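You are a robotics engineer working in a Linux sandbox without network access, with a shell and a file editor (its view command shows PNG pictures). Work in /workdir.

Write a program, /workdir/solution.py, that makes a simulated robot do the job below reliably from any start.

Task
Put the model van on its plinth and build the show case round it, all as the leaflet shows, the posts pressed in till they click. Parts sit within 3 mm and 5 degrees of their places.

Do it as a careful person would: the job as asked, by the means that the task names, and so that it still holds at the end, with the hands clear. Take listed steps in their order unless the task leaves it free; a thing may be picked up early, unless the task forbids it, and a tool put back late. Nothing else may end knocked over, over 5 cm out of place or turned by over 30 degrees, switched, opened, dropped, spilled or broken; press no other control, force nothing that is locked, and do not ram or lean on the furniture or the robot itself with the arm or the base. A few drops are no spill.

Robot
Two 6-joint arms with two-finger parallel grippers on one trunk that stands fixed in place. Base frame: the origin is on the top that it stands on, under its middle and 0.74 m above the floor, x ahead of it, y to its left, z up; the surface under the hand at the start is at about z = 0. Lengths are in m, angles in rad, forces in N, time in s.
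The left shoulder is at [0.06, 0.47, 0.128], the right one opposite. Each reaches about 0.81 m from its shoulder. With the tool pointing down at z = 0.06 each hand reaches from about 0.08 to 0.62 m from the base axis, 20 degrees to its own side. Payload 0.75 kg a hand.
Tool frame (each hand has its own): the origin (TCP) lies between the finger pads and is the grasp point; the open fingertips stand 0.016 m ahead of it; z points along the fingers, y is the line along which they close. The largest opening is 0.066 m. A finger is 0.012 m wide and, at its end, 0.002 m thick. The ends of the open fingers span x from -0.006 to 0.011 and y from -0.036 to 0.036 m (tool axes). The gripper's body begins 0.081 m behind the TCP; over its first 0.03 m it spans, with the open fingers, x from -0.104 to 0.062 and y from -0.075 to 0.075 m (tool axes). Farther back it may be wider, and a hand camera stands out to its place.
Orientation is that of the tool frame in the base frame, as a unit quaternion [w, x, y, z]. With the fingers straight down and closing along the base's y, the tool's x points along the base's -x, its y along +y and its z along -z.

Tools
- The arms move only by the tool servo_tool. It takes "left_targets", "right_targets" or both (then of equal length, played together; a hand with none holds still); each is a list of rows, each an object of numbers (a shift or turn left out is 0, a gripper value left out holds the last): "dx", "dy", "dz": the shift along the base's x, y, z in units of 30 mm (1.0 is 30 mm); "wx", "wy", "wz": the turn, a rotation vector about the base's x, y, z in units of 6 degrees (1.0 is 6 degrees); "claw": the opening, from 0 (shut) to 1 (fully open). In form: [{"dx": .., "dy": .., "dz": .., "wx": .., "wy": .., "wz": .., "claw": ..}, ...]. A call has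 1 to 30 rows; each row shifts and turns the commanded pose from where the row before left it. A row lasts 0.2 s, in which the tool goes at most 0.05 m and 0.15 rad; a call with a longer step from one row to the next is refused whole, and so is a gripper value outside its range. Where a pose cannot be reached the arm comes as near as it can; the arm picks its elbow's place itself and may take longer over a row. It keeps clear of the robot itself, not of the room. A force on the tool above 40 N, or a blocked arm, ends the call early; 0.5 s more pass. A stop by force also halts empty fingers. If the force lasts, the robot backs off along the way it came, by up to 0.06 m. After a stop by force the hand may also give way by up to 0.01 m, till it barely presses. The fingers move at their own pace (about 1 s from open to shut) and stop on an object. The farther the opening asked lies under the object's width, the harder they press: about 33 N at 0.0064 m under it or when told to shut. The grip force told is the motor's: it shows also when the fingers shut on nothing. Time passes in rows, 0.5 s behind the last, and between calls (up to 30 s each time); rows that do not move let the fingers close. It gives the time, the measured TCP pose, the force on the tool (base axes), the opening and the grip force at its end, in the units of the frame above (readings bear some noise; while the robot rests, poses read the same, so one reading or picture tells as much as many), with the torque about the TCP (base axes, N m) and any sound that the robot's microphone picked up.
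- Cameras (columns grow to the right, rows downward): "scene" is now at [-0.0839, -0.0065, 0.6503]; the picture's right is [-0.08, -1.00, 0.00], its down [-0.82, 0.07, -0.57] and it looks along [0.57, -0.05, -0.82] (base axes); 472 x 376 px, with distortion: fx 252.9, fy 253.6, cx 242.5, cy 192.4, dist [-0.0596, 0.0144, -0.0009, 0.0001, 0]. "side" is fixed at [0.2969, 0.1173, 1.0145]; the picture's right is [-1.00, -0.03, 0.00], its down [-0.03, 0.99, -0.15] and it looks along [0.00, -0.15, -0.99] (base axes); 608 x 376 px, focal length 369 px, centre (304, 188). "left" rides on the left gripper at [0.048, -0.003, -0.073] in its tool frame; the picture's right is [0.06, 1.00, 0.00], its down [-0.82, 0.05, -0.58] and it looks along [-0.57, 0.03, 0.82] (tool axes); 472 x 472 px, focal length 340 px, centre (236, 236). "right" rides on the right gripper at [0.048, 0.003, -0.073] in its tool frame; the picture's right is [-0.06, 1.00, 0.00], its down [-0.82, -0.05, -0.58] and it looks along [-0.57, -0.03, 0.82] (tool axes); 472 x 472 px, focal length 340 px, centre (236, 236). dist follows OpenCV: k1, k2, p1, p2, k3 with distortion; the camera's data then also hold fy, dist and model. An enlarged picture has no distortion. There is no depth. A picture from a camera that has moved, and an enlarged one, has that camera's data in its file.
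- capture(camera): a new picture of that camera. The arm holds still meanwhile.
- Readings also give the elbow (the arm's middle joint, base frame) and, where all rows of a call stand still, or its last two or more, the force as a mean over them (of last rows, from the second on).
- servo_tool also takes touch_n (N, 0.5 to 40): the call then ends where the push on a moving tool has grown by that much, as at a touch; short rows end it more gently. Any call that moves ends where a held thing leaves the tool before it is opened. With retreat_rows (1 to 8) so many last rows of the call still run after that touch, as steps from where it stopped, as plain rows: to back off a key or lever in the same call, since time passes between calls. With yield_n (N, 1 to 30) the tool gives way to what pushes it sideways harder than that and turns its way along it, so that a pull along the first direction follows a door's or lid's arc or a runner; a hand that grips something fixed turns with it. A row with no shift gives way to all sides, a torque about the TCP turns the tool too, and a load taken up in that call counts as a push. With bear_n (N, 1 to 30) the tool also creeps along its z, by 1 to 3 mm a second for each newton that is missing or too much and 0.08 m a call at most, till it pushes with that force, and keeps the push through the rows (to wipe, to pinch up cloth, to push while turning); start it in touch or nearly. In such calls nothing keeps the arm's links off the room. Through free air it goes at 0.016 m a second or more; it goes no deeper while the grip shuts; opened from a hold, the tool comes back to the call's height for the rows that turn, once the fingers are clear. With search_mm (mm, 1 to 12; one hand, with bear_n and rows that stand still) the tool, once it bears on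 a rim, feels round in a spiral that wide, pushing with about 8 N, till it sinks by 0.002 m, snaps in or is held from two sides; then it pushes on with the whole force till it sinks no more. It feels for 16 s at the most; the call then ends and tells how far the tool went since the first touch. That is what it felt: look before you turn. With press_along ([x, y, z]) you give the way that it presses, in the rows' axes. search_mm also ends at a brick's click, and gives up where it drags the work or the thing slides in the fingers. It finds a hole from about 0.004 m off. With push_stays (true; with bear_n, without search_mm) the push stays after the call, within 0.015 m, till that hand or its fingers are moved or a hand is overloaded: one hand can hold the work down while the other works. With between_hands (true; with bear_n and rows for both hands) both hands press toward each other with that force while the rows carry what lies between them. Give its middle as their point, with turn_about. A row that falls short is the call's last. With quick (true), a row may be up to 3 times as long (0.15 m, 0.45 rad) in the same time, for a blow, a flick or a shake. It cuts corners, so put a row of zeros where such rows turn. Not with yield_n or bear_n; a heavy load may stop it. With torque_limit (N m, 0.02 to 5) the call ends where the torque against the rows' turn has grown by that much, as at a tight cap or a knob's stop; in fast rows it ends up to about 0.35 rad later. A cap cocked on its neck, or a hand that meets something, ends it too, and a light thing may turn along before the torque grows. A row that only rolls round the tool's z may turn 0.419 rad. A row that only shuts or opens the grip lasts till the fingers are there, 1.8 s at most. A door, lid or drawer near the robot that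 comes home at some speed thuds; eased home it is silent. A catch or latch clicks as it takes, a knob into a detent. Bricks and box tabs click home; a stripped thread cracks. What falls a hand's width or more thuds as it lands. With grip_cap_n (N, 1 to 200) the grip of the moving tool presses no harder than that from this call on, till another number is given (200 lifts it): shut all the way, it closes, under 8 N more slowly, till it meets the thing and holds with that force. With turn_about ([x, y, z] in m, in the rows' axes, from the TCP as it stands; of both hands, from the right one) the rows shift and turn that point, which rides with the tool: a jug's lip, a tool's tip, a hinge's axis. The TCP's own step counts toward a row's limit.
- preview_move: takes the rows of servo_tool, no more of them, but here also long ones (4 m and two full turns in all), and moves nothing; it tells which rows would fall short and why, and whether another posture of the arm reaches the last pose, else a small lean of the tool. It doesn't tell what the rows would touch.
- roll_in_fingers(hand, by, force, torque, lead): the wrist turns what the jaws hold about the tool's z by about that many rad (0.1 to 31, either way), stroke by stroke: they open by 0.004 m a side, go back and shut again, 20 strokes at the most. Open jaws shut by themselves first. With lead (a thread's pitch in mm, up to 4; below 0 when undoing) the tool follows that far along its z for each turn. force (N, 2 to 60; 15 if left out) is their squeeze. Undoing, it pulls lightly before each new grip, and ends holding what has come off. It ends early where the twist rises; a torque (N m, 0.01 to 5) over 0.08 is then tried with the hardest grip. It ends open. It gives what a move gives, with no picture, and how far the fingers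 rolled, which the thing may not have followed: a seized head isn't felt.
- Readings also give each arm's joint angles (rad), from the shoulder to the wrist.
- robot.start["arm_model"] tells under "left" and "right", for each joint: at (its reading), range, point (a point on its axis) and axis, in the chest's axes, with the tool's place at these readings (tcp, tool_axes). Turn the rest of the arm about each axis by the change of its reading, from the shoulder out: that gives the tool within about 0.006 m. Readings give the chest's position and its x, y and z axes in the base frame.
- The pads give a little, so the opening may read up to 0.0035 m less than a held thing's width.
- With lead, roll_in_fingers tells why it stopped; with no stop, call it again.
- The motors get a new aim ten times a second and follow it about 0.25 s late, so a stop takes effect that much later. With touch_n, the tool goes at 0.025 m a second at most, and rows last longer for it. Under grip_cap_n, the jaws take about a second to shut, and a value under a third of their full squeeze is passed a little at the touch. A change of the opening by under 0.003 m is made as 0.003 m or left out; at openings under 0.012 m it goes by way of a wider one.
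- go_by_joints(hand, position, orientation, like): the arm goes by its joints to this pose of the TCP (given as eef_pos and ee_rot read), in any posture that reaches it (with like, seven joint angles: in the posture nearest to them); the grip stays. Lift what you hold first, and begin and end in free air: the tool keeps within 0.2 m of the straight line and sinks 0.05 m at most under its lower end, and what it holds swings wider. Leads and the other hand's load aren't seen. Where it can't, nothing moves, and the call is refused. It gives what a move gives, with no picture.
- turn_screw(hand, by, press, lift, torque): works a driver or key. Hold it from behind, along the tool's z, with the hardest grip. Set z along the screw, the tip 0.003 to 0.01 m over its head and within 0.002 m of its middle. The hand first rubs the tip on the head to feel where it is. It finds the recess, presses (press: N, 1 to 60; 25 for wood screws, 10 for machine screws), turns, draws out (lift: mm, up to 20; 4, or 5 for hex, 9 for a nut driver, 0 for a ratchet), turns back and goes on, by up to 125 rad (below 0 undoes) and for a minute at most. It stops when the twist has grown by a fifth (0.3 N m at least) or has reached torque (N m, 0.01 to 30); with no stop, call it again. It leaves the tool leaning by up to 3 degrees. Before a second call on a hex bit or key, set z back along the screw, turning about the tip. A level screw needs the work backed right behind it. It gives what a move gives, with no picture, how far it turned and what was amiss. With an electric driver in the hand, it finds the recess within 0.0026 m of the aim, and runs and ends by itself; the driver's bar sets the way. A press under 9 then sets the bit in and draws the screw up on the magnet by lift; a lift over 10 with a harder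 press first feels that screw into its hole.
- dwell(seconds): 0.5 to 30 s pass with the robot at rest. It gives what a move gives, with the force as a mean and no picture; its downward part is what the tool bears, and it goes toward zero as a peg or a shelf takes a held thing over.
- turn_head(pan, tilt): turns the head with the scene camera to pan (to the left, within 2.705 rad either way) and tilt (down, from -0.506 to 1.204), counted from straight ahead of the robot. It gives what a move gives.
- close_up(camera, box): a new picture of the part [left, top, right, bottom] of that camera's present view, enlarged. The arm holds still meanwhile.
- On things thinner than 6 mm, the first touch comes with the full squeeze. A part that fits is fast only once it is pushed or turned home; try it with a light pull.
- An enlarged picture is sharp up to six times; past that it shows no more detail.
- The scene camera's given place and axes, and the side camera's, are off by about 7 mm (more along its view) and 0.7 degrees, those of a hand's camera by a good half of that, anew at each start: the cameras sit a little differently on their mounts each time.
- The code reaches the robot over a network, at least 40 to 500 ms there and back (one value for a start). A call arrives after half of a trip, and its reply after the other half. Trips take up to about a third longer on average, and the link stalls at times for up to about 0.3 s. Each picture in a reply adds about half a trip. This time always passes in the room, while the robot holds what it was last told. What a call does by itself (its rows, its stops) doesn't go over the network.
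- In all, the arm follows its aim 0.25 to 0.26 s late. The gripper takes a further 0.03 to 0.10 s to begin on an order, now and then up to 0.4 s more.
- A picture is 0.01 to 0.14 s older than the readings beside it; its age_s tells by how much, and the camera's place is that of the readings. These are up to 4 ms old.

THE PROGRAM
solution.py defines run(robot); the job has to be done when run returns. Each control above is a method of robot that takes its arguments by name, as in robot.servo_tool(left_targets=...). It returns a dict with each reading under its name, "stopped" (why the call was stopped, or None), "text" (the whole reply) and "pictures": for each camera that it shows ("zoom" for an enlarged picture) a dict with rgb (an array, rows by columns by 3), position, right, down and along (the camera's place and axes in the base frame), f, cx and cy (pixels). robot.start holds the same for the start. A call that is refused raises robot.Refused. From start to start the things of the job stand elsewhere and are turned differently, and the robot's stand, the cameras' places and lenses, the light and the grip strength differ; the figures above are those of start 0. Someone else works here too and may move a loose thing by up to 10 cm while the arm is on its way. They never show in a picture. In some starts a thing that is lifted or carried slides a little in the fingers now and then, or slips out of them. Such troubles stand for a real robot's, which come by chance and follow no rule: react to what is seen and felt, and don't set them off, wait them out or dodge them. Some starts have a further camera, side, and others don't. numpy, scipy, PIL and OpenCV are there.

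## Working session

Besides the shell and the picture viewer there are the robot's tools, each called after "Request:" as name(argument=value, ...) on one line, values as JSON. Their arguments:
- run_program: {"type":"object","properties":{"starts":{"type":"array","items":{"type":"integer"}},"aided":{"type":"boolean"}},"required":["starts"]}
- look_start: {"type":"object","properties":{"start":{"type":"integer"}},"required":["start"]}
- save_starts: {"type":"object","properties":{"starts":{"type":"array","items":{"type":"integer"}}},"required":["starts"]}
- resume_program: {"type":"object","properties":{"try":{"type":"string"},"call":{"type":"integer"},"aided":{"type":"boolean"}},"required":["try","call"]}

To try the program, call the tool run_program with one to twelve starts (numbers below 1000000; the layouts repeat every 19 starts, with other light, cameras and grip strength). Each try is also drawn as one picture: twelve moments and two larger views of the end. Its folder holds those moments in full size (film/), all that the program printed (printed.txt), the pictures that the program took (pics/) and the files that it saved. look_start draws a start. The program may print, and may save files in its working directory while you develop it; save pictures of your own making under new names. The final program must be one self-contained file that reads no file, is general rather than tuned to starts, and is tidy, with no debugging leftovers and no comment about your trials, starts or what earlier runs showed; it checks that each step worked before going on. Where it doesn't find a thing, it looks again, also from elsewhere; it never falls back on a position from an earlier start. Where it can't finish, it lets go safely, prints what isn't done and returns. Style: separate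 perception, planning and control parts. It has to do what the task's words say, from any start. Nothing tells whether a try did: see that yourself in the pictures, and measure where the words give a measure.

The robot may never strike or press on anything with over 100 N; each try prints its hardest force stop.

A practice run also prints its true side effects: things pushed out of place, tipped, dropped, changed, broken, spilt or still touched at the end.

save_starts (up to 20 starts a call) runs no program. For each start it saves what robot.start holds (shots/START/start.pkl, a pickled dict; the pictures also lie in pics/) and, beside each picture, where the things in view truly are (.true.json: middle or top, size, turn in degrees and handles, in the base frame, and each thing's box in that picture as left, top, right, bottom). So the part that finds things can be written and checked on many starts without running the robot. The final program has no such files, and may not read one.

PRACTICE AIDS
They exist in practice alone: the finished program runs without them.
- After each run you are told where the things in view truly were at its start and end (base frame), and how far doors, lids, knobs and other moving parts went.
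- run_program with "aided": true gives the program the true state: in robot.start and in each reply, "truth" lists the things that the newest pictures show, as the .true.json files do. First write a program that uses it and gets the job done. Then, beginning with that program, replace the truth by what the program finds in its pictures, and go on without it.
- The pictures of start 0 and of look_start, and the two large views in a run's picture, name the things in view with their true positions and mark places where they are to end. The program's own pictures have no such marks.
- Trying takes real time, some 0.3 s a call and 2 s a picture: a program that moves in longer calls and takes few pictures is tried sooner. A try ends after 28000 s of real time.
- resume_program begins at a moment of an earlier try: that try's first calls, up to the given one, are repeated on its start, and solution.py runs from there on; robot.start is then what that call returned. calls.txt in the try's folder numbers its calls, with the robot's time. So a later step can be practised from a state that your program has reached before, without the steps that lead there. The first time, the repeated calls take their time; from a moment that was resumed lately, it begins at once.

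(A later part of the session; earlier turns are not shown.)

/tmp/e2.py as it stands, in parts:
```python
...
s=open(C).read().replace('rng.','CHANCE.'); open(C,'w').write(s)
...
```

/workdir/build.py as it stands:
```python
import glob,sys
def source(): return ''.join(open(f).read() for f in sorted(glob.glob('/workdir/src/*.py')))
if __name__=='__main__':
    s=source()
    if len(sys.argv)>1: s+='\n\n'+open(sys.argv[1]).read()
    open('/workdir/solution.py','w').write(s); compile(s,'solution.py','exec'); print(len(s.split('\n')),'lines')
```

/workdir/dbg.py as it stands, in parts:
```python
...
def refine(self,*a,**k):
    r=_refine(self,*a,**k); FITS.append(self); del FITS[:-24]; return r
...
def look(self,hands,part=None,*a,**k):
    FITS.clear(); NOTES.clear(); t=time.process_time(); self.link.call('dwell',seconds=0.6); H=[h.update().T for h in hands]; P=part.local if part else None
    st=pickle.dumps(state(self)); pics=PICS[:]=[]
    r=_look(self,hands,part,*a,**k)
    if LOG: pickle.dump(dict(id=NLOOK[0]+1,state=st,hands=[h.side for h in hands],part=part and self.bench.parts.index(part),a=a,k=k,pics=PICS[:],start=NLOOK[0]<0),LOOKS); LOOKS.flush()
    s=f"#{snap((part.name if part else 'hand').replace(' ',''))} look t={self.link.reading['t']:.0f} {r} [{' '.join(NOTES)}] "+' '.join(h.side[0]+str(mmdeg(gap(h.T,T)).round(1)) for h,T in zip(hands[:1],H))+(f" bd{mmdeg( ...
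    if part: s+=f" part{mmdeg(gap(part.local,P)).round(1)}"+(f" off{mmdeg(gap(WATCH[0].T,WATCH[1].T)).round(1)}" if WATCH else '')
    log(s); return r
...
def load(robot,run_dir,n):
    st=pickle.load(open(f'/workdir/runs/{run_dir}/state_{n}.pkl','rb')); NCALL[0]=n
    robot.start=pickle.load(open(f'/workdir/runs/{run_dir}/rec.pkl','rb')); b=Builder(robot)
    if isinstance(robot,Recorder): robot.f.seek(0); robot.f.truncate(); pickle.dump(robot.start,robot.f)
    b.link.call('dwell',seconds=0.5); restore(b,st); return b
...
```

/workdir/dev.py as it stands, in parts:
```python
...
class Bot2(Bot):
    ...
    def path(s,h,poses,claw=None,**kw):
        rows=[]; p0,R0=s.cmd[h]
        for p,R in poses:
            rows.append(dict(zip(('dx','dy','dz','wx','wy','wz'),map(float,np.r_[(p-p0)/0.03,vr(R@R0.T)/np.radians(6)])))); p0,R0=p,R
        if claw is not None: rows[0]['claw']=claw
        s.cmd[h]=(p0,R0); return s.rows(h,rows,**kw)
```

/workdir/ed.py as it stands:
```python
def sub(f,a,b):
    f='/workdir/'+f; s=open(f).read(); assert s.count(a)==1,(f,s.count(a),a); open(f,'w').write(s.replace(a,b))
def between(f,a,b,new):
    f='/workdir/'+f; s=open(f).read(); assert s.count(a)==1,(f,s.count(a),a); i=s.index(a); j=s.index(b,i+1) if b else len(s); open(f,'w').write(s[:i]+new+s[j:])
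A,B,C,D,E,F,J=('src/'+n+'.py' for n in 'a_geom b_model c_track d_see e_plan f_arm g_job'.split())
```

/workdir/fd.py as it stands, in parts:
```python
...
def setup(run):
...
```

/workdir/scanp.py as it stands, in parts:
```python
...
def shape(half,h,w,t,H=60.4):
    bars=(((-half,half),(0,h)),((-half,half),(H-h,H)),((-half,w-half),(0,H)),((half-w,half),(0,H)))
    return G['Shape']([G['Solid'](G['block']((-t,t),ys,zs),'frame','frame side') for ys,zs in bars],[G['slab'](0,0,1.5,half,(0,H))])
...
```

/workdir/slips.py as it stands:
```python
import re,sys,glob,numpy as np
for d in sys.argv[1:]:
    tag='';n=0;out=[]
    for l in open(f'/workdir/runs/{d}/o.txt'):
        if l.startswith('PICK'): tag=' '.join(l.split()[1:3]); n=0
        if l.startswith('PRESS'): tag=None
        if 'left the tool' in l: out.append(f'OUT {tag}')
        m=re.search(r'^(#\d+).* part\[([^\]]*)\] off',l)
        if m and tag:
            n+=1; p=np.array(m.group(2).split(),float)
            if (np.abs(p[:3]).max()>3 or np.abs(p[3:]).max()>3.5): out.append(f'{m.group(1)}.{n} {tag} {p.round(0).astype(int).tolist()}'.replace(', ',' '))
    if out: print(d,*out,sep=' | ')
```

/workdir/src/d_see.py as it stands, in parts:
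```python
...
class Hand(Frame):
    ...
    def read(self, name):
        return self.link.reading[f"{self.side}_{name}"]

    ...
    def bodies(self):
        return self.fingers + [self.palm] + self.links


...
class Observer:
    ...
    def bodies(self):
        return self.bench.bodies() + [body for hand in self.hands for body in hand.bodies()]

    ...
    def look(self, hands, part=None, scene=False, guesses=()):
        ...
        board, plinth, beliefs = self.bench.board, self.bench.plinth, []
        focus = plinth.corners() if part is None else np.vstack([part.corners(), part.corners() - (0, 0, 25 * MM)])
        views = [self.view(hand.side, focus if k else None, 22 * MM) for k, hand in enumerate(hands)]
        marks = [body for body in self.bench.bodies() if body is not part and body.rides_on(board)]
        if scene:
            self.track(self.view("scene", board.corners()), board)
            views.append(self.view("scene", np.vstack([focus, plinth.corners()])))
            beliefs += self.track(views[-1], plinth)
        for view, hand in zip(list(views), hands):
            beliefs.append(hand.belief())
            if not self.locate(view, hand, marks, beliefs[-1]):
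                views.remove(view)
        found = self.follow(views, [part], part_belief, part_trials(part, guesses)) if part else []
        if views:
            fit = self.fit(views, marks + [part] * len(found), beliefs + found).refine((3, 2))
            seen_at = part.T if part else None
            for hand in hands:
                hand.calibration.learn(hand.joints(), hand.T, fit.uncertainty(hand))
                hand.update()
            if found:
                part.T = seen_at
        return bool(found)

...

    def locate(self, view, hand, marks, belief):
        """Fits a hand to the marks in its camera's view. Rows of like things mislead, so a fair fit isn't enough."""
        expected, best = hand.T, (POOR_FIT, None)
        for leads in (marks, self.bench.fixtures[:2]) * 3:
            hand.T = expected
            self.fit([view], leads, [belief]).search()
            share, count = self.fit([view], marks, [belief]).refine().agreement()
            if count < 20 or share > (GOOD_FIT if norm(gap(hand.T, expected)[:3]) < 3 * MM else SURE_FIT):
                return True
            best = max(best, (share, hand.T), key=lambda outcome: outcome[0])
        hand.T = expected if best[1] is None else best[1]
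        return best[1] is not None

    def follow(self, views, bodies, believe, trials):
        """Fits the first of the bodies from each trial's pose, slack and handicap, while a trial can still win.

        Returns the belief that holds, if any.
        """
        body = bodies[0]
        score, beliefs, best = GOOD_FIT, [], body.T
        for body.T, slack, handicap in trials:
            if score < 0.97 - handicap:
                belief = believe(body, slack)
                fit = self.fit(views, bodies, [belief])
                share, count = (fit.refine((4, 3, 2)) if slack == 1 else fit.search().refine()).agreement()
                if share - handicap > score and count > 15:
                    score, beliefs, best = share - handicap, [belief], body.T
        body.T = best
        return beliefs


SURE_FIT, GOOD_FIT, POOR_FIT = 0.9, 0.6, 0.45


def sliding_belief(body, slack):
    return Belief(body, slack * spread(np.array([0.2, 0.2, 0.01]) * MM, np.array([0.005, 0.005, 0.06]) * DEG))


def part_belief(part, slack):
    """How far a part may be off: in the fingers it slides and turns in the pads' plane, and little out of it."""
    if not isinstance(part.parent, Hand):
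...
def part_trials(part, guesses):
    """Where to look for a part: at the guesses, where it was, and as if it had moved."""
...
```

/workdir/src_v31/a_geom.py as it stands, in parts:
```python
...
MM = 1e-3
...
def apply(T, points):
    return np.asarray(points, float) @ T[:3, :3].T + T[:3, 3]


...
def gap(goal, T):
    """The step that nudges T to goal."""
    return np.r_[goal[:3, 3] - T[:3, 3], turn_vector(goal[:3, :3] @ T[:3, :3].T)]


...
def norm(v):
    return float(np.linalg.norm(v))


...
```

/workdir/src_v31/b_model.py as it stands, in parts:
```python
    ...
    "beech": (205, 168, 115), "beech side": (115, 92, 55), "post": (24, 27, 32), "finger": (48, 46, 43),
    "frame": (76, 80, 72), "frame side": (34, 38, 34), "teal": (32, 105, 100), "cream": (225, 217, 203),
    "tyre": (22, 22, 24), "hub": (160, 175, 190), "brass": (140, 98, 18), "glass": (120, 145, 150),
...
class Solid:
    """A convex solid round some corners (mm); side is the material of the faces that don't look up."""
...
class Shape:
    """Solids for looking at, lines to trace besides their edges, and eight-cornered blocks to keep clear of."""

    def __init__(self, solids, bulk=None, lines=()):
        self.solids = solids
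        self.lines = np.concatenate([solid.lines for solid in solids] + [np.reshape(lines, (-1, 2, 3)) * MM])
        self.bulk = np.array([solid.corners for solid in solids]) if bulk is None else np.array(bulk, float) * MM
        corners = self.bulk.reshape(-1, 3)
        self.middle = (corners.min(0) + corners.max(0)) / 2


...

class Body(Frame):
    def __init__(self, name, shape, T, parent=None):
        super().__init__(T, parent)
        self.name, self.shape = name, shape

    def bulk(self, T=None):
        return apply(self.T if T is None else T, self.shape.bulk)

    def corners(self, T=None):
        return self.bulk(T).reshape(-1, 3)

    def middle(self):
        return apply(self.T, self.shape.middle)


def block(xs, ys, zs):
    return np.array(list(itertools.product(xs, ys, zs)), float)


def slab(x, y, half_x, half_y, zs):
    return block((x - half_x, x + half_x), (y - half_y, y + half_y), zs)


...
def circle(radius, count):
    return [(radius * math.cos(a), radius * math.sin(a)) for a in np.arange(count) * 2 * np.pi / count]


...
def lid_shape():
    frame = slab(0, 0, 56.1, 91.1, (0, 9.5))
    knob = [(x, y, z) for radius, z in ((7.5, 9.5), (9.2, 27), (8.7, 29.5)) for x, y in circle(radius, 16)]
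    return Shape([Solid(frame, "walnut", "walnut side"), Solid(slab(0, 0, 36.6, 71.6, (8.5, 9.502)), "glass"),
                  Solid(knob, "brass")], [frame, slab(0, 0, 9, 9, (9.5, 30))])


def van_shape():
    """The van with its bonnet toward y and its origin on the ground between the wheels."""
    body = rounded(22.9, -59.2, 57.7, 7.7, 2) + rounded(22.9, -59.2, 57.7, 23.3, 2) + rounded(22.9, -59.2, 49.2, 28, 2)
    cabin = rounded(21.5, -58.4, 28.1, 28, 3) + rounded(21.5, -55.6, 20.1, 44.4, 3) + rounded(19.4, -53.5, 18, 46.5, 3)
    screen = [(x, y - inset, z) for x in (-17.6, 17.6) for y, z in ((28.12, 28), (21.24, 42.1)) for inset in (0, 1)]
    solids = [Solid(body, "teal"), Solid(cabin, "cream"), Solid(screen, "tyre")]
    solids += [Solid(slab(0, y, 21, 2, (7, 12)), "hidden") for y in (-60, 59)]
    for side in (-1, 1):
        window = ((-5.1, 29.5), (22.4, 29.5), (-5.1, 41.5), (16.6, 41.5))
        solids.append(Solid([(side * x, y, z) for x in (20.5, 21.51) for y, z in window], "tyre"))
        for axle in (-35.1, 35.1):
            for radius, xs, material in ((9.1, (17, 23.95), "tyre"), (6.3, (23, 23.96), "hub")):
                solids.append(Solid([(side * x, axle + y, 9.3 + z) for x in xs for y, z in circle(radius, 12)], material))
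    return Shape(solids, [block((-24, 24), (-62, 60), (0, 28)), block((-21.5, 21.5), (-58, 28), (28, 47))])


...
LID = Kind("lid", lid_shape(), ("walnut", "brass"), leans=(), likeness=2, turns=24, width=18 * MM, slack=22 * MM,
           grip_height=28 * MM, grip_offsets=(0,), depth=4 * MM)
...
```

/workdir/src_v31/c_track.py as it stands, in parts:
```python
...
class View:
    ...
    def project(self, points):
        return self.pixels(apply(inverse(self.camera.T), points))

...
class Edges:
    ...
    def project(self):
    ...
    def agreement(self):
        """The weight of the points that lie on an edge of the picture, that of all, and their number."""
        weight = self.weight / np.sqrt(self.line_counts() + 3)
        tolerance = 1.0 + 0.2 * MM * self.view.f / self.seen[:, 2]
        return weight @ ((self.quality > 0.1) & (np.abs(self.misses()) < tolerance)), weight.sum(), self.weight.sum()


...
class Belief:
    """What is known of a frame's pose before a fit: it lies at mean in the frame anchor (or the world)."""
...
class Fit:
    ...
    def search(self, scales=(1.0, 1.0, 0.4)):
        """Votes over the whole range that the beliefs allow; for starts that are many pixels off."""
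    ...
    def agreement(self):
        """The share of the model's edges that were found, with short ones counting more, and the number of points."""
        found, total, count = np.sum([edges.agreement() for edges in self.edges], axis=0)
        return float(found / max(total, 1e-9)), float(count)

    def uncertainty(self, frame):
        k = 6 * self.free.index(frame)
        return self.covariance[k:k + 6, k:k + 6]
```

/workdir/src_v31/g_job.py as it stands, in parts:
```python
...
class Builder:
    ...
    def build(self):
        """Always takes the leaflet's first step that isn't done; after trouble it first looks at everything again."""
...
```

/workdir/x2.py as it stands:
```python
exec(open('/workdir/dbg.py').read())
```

View /tmp/a.png

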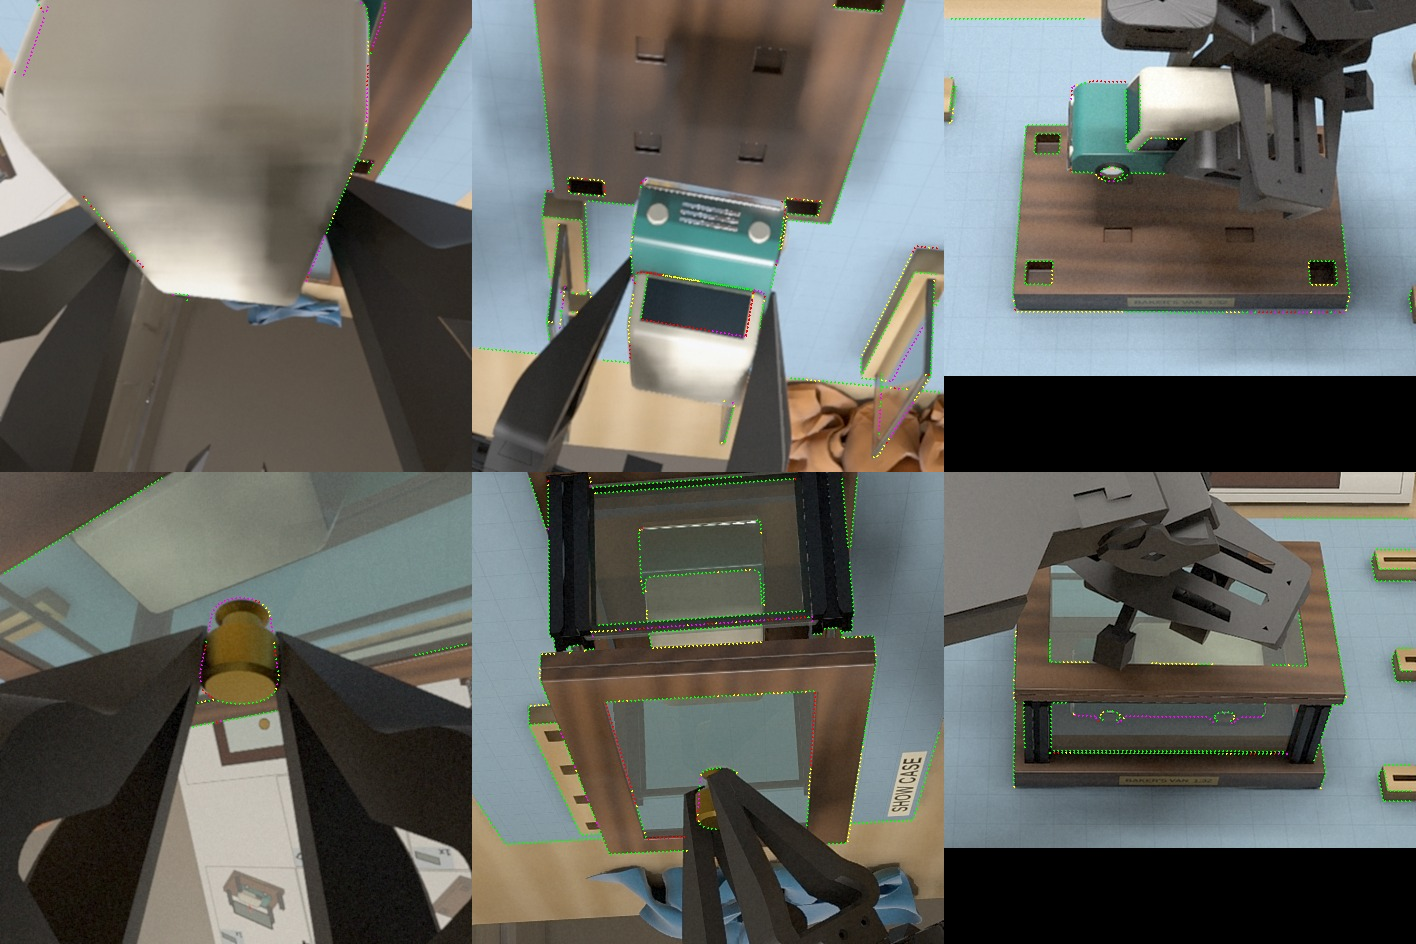

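```bash
cd /workdir && cat > lks.py <<'EOF'
"""lks.py KINDS RUNS... : replays the looks at held parts of these kinds; prints the shares."""
import sys,os,pickle,build,re,multiprocessing as mp,numpy as np,time
os.environ['OMP_NUM_THREADS']='1'
def work(run):
    d='/workdir/runs/'+run; os.makedirs(f'/tmp/lk{run}',exist_ok=True); os.chdir(f'/tmp/lk{run}')
    G={'__name__':'s'}; exec(build.source()+open('/workdir/dbg.py').read(),G); G['cv2'].setNumThreads(1)
    class R:
        Refused=Exception
        def dwell(s,seconds): return b.link.reading
        def close_up(s,camera,box): return {'pictures':{'zoom':s.pics[0] if len(s.pics)==1 else s.pics.pop(0)},'text':''}
    R.start=pickle.load(open(d+'/rec.pkl','rb')); f=open(d+'/looks.pkl','rb'); r=R(); b=G['Builder'](r)
    while True:
        try: L=pickle.load(f)
        except EOFError: break
        if L['part'] is None: continue
        st=pickle.loads(L['state']); p=st['parts'][L['part']]
        if not re.search(sys.argv[1],p[0]) or p[3] not in('left','right'): continue
        b.link.reading=st['reading']; b.link.tools=st['tools']; G['restore'](b,st); r.pics=list(L['pics']); G['NLOOK'][0]=L['id']-1
        H={h.side:h for h in b.hands}
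        try: b.eyes.look([H[s] for s in L['hands']],b.bench.parts[L['part']],*L['a'],**L['k'])
        except G['Trouble'] as e: G['log']('T',e)
    def parse(f): return {m[0]:(float(m[1]),m[2]=='!',np.array(m[3].split(),float)) for m in re.findall(r'#(\d+) look.*\*([\d.]+)/\d+(?:\(\d+:\d+\))?(!?)\].* part\[([^\]]*)\]',open(f).read())}
    old,new=parse(d+'/o.txt'),parse('o.txt')
    return run,[(k,old[k],new[k]) for k in new]
if __name__=='__main__':
    t=time.time(); A=[]
    for run,rows in mp.Pool(os.cpu_count()).imap(work,sys.argv[2:]):
        A+=[(o[0],n[0]) for k,o,n in rows]
        odd=[f"#{k} {o[0]:.2f}{'!'*o[1]}>{n[0]:.2f}{'!'*n[1]} d{np.abs(o[2]-n[2]).max():.1f}" for k,o,n in rows if min(o[0],n[0])<0.7 or np.abs(o[2]-n[2]).max()>1]
        if odd: print(run,*odd,sep=' | ')
    print(len(A),'percentiles old',np.percentile(np.array(A)[:,0],[0,5,25,50]),'new',np.percentile(np.array(A)[:,1],[0,5,25,50]),'%.0fs'%(time.time()-t))
EOF
nproc; cat > /tmp/e1.py <<'EOF'
from ed import *
between(D,'''        for view, hand in zip(list(views), hands):
            beliefs.append(hand.belief())''','        if views:\n','''        holders = []
        for view, hand in zip(list(views), hands):
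            beliefs.append(hand.belief())
            located = self.locate(view, hand, marks, beliefs[-1])
            if not located:
                views.remove(view)
            if part and part.parent is hand:
                holders.append(located or beliefs[-1])
        found = self.follow(views, [part], part_belief, part_trials(part, guesses), holders) if part else []
''')
between(D,'    def locate(self, view, hand, marks, belief):','SURE_FIT, GOOD_FIT','''    def locate(self, view, hand, marks, belief):
        """Fits a hand to the marks in its camera's view, and returns what is then known of it, if it fits.

        Rows of like things mislead, so a fair fit doesn't end the search.
        """
        expected, best, located = hand.T, POOR_FIT, None
        for leads in (marks, self.bench.fixtures[:2]) * 3:
            hand.T = expected
            self.fit([view], leads, [belief]).search()
            fit = self.fit([view], marks, [belief]).refine()
            share, count = fit.agreement()
            sure = count < 20 or share > (GOOD_FIT if norm(gap(hand.T, expected)[:3]) < 3 * MM else SURE_FIT)
            if sure or share > best:
                best, located = share, Belief(hand, 2 * fit.uncertainty(hand))
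            if sure:
                break
        hand.T = located.mean if located else expected
        return located

    def follow(self, views, bodies, believe, trials, holders=()):
        """Fits the first of the bodies from each trial's pose, slack and handicap, while a trial can still win.

        A hand that holds it may give too, as far as the belief in holders allows. Returns the belief that wins, if any.
        """
        frames = [belief.frame for belief in holders] + bodies[:1]
        score, beliefs, best = GOOD_FIT, [], [frame.T for frame in frames]
        unmoved = best[:-1]
        for T, slack, handicap in trials:
            if score < 0.97 - handicap:
                set_poses(frames, unmoved + [T])
                belief = believe(bodies[0], slack)
                fit = self.fit(views, bodies, [belief, *holders])
                share, count = (fit.refine((4, 3, 2)) if slack == 1 else fit.search().refine()).agreement()
                if share - handicap > score and count > 15:
                    score, beliefs, best = share - handicap, [belief], [frame.T for frame in frames]
        set_poses(frames, best)
        return beliefs


''')
sub(B,'''class Body(Frame):''','''def set_poses(frames, poses):
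    for frame, T in zip(frames, poses):
        frame.T = T


class Body(Frame):''')
EOF
PYTHONPATH=. python /tmp/e1.py; OMP_NUM_THREADS=1 OPENBLAS_NUM_THREADS=1 python lks.py 'van|lid' 031_start1{21..32}
```

```text
2
031_start125 | #11 0.76>0.74 d1.3
031_start126 | #87 0.65!>0.85 d1.4 | #88 0.69>0.78 d0.1 | #89 0.79>0.83 d1.4
031_start130 | #11 0.72>0.78 d1.5 | #12 0.61!>0.64 d1.5 | #13 0.82>0.90 d1.8 | #14 0.60!>0.69 d1.6 | #15 0.72>0.84 d1.3 | #16 0.68>0.76 d1.1 | #21 0.81>0.78 d1.1
031_start131 | #11 0.65>0.85 d0.1
031_start132 | #11 0.69>0.76 d1.3 | #12 0.68>0.73 d1.2 | #13 0.68>0.76 d1.1
102 percentiles old [0.6  0.68 0.79 0.83] new [0.64  0.741 0.8   0.84 ] 386s
```

```bash
cd /workdir && python - <<'EOF'
import cv2,numpy as np,glob
a=[cv2.imread(glob.glob(f)[0]) for f in ['/tmp/lk031_start130/L012*','/tmp/lk031_start132/L012*']]
cv2.imwrite('/tmp/a.png',np.vstack([i[:,:1416] for i in a]))
EOF
```

```text
(no output)
```

View /tmp/a.png

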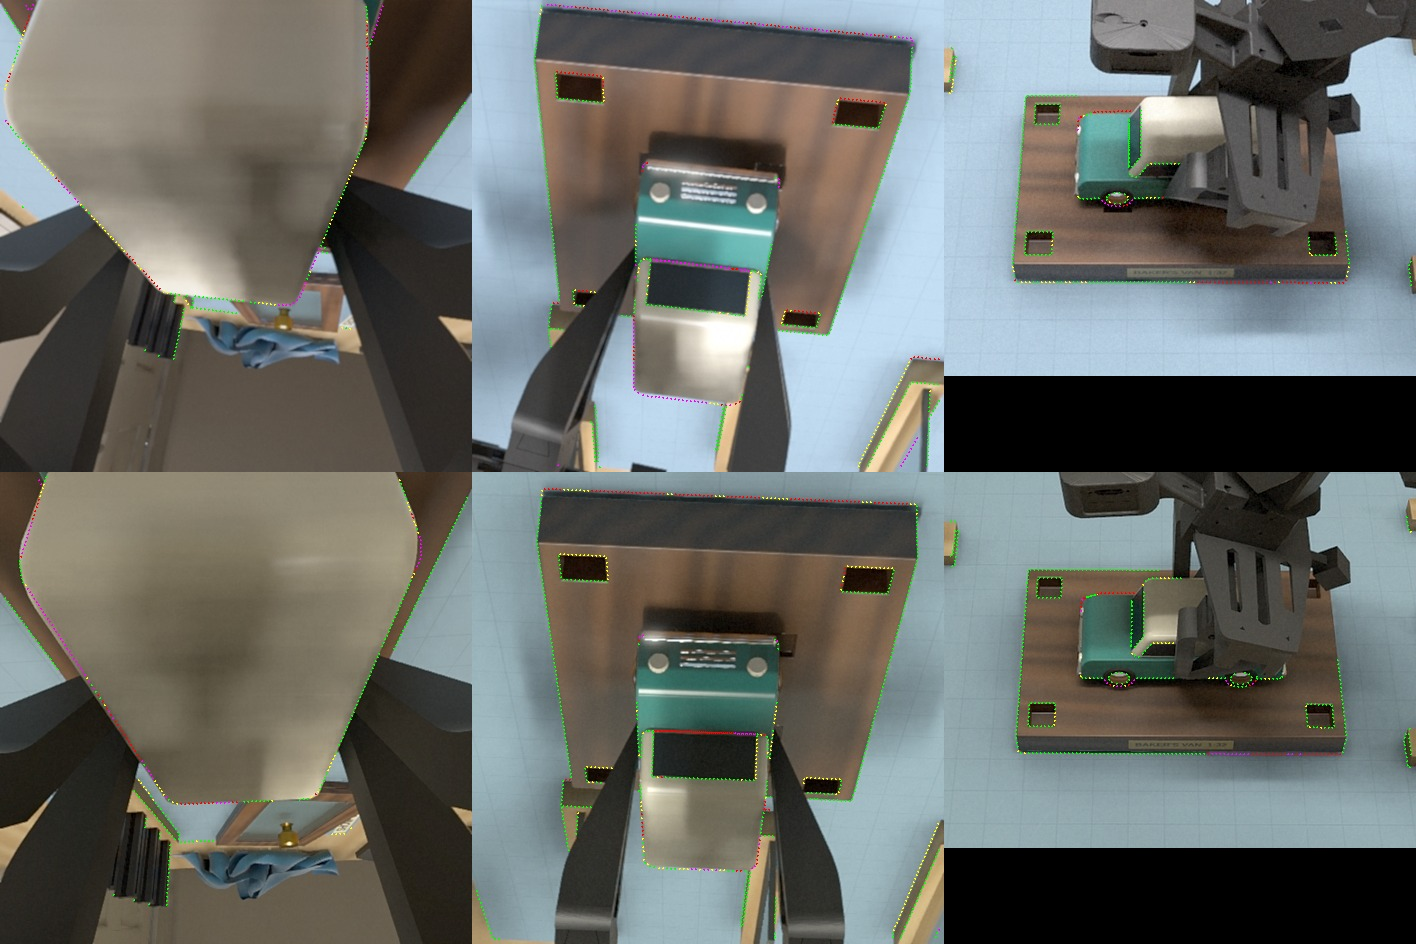

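```bash
cd /workdir && cat > /tmp/k.py <<'EOF'
import sys; sys.path.insert(0,'/workdir')
from fd import *
b=setup('027_start117'); lid=[p for p in b.bench.parts if p.kind is LID][0]; ims=[]
for name in('scene','left'):
    v=b.eyes.view(name,apply(lid.T,slab(0,0,12,12,(8,31))*MM),0); im=v.rgb[:,:,::-1].clip(0,255).astype(np.uint8); im=cv2.resize(im,None,fx=1.5,fy=1.5,interpolation=cv2.INTER_CUBIC); im2=im.copy()
    for r,z in((7.5,9.5),(5,15),(9.2,19),(9.2,27.5),(8.3,29.5)):
        p=v.project(apply(lid.T,[(x*MM,y*MM,z*MM) for x,y in circle(r,40)]))
        for q in p: cv2.circle(im2,((q+.5)*1.5).astype(int),1,(0,255,0),-1)
    ims.append(np.hstack([im,im2])[100:-100])
cv2.imwrite('/tmp/a.png',np.vstack(ims))
EOF
python /tmp/k.py
```

```text
(no output)
```

View /tmp/a.png

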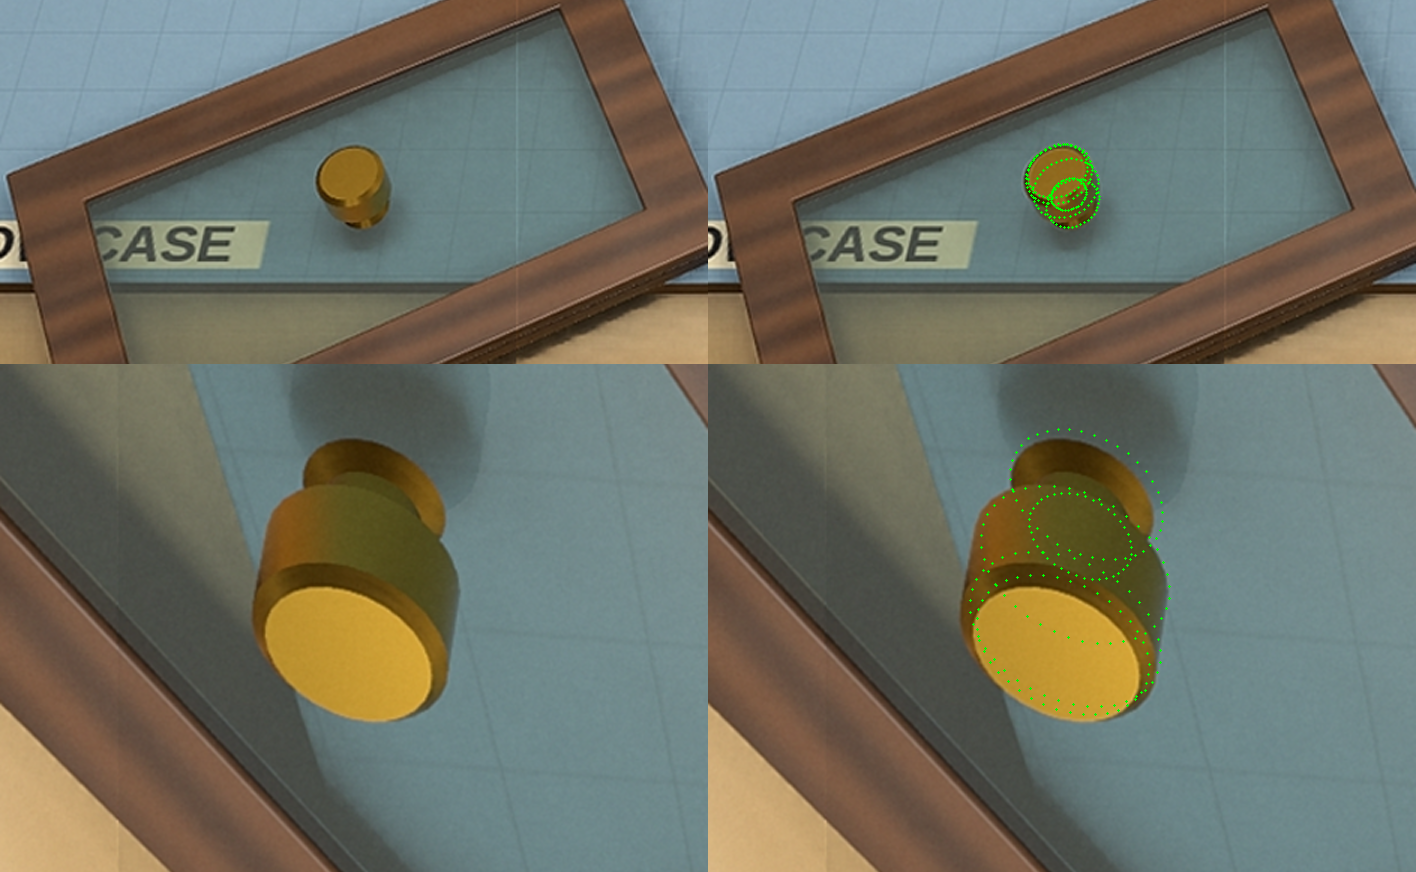

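```bash
cd /workdir && cat > /tmp/e1.py <<'EOF'
from ed import *
between(B,'    knob = [(x, y, z) for radius','def van_shape','''    knob = [Solid([(x, y, z) for radius, z in rings for x, y in circle(radius, 16)], "brass")
            for rings in (((7, 9.5), (4, 13)), ((4, 13), (4, 19)), ((9.1, 19), (9.1, 28), (7.7, 30)))]
    return Shape([Solid(frame, "walnut", "walnut side"), Solid(slab(0, 0, 36.6, 71.6, (8.5, 9.502)), "glass")] + knob,
                 [frame, slab(0, 0, 9, 9, (9.5, 30))], precision=0.3)


''')
sub(B,'''    return Shape(solids, [block((-24, 24), (-62, 60), (0, 28)), block((-21.5, 21.5), (-58, 28), (28, 47))])''','''    bulk = [block((-24, 24), (-62, 60), (0, 28)), block((-21.5, 21.5), (-58, 28), (28, 47))]
    return Shape(solids, bulk, precision=0.5)''')
sub(B,'''    """Solids for looking at, lines to trace besides their edges, and eight-cornered blocks to keep clear of."""

    def __init__(self, solids, bulk=None, lines=()):
        self.solids = solids
''','''    """Solids for looking at, lines to trace besides their edges, and eight-cornered blocks to keep clear of.

    The real thing's edges lie within precision (mm) of the model's.
    """

    def __init__(self, solids, bulk=None, lines=(), precision=0.2):
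        self.solids, self.precision = solids, precision * MM
''')
sub(B,'"cream": (225, 217, 203)','"cream": (200, 192, 179)')
sub(C,'''        tolerance = 1.0 + 0.2 * MM * self.view.f / self.seen[:, 2]
''','''        precision = np.array([body.shape.precision for body in self.bodies])[self.body]
        tolerance = 1.0 + precision * self.view.f / self.seen[:, 2]
''')
EOF
PYTHONPATH=. python /tmp/e1.py; OMP_NUM_THREADS=1 OPENBLAS_NUM_THREADS=1 python lks.py 'van|lid' 031_start1{21..32}
```

```text
031_start121 | #89 0.81>0.89 d1.1
031_start122 | #87 0.83>0.94 d1.2 | #88 0.87>0.94 d1.1
031_start124 | #87 0.87>0.94 d1.1
031_start126 | #87 0.65!>0.89 d1.6 | #88 0.69>0.87 d1.0
031_start130 | #11 0.72>0.76 d1.5 | #12 0.61!>0.81 d1.2 | #13 0.82>0.94 d1.7 | #14 0.60!>0.90 d1.5 | #15 0.72>0.89 d1.6 | #16 0.68>0.80 d1.1
031_start131 | #11 0.65>0.91 d0.0
031_start132 | #11 0.69>0.80 d0.4 | #12 0.68>0.88 d1.0 | #13 0.68>0.87 d1.1
102 percentiles old [0.6  0.68 0.79 0.83] new [0.76 0.84 0.88 0.9 ] 281s
```

```bash
cd /workdir && OMP_NUM_THREADS=1 OPENBLAS_NUM_THREADS=1 python lks.py 'post|pane' 031_start1{22,24,27,31}; python build.py x2.py
```

```text
031_start124 | #17 0.89>1.00 d1.4
115 percentiles old [0.81 0.84 0.92 0.95] new [0.8   0.844 0.925 0.96 ] 139s
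1926 lines
```

```bash
cd /workdir && grep -l 'left the tool' runs/*/o.txt; for r in $(grep -l 'left the tool' runs/*/o.txt); do echo $r; grep -A14 'left the tool' $r | grep -E '!!|^#' | cut -c1-230 | head -4; done; grep -H "isn't where" runs/*/printed.txt | uniq -c; python - <<'EOF'
import re,glob,numpy as np
for f in sorted(glob.glob('/workdir/runs/0[23]*/o.txt')):
    for l in open(f):
        m=re.search(r'^(#\d+).* True .* part\[([^\]]*)\]$',l)
        if m:
            p=np.array(m.group(2).split(),float)
            if np.abs(p[:2]).max()>6: print(f[14:-6],m.group(1),p)
EOF
```

```text
runs/019_start6/o.txt
runs/025_start120/o.txt
runs/030_start110/o.txt
runs/031_start123/o.txt
runs/019_start6/o.txt
 !! servo_tool t=883 stopped in row 8 (left hand): the held thing left the tool; the commanded pose is now the measured one ['heard: thud']
#73 look t=883 False [.00/0 .84/194 .84/347 .84/346 .84/340 .08/598 .13/573 .12/588 .87/759] l[0.2 -0.3 -0.5 -0.1 0 0] pl[0.9 3 -1.5] part[0 0 0 0 0 0] off[-84.9 242.7 58.3 -1.1 0.7 48.6]
#74 look t=896 False [.00/0 .00/0] l[-0.4 -0.2 -0.6 -0.1 0 0]
#75 find lid True .93/337 .93/339 [-87.41 260.85 9.91 0.18 0.08 50] 0.6s
runs/025_start120/o.txt
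 !! servo_tool t=52 stopped in row 5 (right hand): the held thing left the tool; the commanded pose is now the measured one []
#11 look t=66 False [B.98/504 P1.00/163 l.98/371 r.93/209 *.30/286(1:5)!] l[0.7 1.9 -1.3 0.3 0.1 0] bd[0 -0.1 0] pl[0 0.1 0] part[0 0 0 0 0 0]
#12 find van True .76/171 .76/168 [131 5.83 5.52 -0.21 0.11 5.88] 1.1s
runs/030_start110/o.txt
 !! servo_tool t=214 stopped in row 5 (right hand): the held thing left the tool; the commanded pose is now the measured one []
#12 look t=230 True [B.98/470 P1.00/159 l.98/345 r.89/177 *.86/305(1:4)] l[0.1 0 0 0 0 0] bd[0.1 0.1 0] pl[-0.1 -0.1 0] part[-1.1 -1.7 -90.7 0 -0.1 0.1]
#13 look t=243 True [r.97/176 *.98/188] r[0.9 -0.9 -1 -0.1 0 0] part[0 -0.2 0.2 0.1 0.1 0]
runs/031_start123/o.txt
 !! servo_tool t=1253 stopped in row 8 (left hand): the held thing left the tool; the commanded pose is now the measured one []
#93 look t=1266 True [B1.00/440 P.99/119 l.97/249 r.92/275 *.85/715(1:5)] l[0 0.8 1.2 0 -0.1 0.1] bd[-0.6 -0.1 0] pl[-0.1 0 0] part[-7.2 7.2 -132.8 -0.8 -0.1 -10.1]
#94 look t=1271 True [B1.00/468 P.99/223 l.98/274 r.98/497 *.84/411(1:4)] l[-0.1 -0.1 0 0 0 0] bd[-0.6 -0.1 0] pl[-0.2 0.2 0] part[-0.1 0 0 0 0.2 0]
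      1 runs/017_start6/printed.txt:    raise Trouble(f"the {part.name} isn't where it was")
      1 runs/017_start6/printed.txt:<run_path>.Trouble: the van isn't where it was
      6 runs/018_start6/printed.txt:front right post: the post isn't where it was
      7 runs/021_start5/printed.txt:back pane: it isn't where it was; looking again
      7 runs/021_start8/printed.txt:back pane: it isn't where it was; looking again
      1 runs/022_start14/printed.txt:van: it isn't where it was; looking again
      6 runs/025_start109/printed.txt:lid: the plinth isn't where it was; looking again
      1 runs/025_start113/printed.txt:van: it isn't where it was; looking again
      1 runs/031_start132/printed.txt:lid: it isn't where it was; looking again
031_start123 #93 [-7.200e+00  7.200e+00 -1.328e+02 -8.000e-01 -1.000e-01 -1.010e+01]
```

```bash
cd /workdir && python slips.py $(ls runs | grep -E '^0(22|23|24|25|30|31)') | cut -c1-250
```

```text
022_start10 | #25.9 post left [-8 0 10 0 0 0]
022_start11 | #11.1 van right [0 0 6 0 -5 0] | #29.4 post left [0 0 -4 -1 -1 0] | #54.1 long pane [1 0 4 0 0 0]
022_start13 | #26.1 post left [-4 1 2 -1 -6 0]
022_start15 | #45.2 post left [3 0 1 0 0 1]
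022_start18 | #77.3 long pane [-6 0 0 0 -8 0]
022_start2 | #67.1 short pane [-6 0 13 0 1 -1]
022_start7 | #26.1 post left [-2 1 -2 -1 -4 -1] | #87.1 lid left [7 -1 -6 0 18 -3]
023_start100 | #90.1 lid left [1 0 6 1 0 3]
023_start101 | #17.1 post right [-5 0 4 0 -5 -1] | #58.2 long pane [0 0 4 0 0 0] | #90.1 lid left [2 0 4 1 0 3]
023_start102 | #64.1 short pane [-1 0 4 0 1 0] | #71.1 short pane [1 0 13 0 0 0]
023_start103 | #17.1 post left [0 1 4 -1 3 0] | #28.3 post left [4 0 -2 0 4 0] | #57.1 long pane [0 0 4 0 -1 -1] | #71.1 short pane [0 0 7 0 -1 0]
023_start104 | #47.1 post left [-3 0 0 0 -3 0] | #80.1 short pane [0 0 5 0 0 0]
023_start105 | #17.1 post left [-14 1 0 0 -3 0] | #19.3 post left [-4 -1 -7 0 -3 1] | #21.5 post left [-4 0 -2 0 -4 0]
023_start106 | #38.1 post left [-3 1 2 -1 -2 -1]
023_start108 | #26.1 post left [-3 1 0 -1 -4 0] | #35.1 post left [-3 0 0 0 -4 0] | #44.1 post left [-4 1 -1 -1 -4 0] | #61.1 short pane [1 0 5 0 5 0] | #68.1 short pane [0 0 5 0 0 0]
025_start111 | #76.3 short pane [-6 0 -1 1 -10 0]
025_start113 | #68.1 short pane [1 0 3 0 3 0]
025_start116 | #26.1 post left [1 1 4 -1 2 0] | #64.1 short pane [1 0 2 0 4 0] | #78.1 long pane [1 0 5 0 0 0]
025_start117 | #26.1 post left [0 0 4 0 -3 0] | #61.1 short pane [1 0 4 0 4 0]
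025_start120 | OUT van right | #72.1 short pane [1 0 7 0 1 0]
030_start110 | OUT van right | #85.1 short pane [-2 -1 3 0 -4 0] | #96.1 short pane [-1 0 7 -1 5 0]
031_start122 | #68.1 short pane [0 0 5 0 0 0]
031_start123 | OUT lid left
031_start124 | #75.1 long pane [1 0 7 0 0 0] | #78.4 long pane [0 0 4 0 0 0]
031_start127 | #64.1 short pane [2 0 5 0 5 0]
031_start131 | #12.2 van right [2 0 6 0 1 0] | #80.1 short pane [1 0 6 0 1 0] | #81.2 short pane [0 0 7 0 0 0]
```

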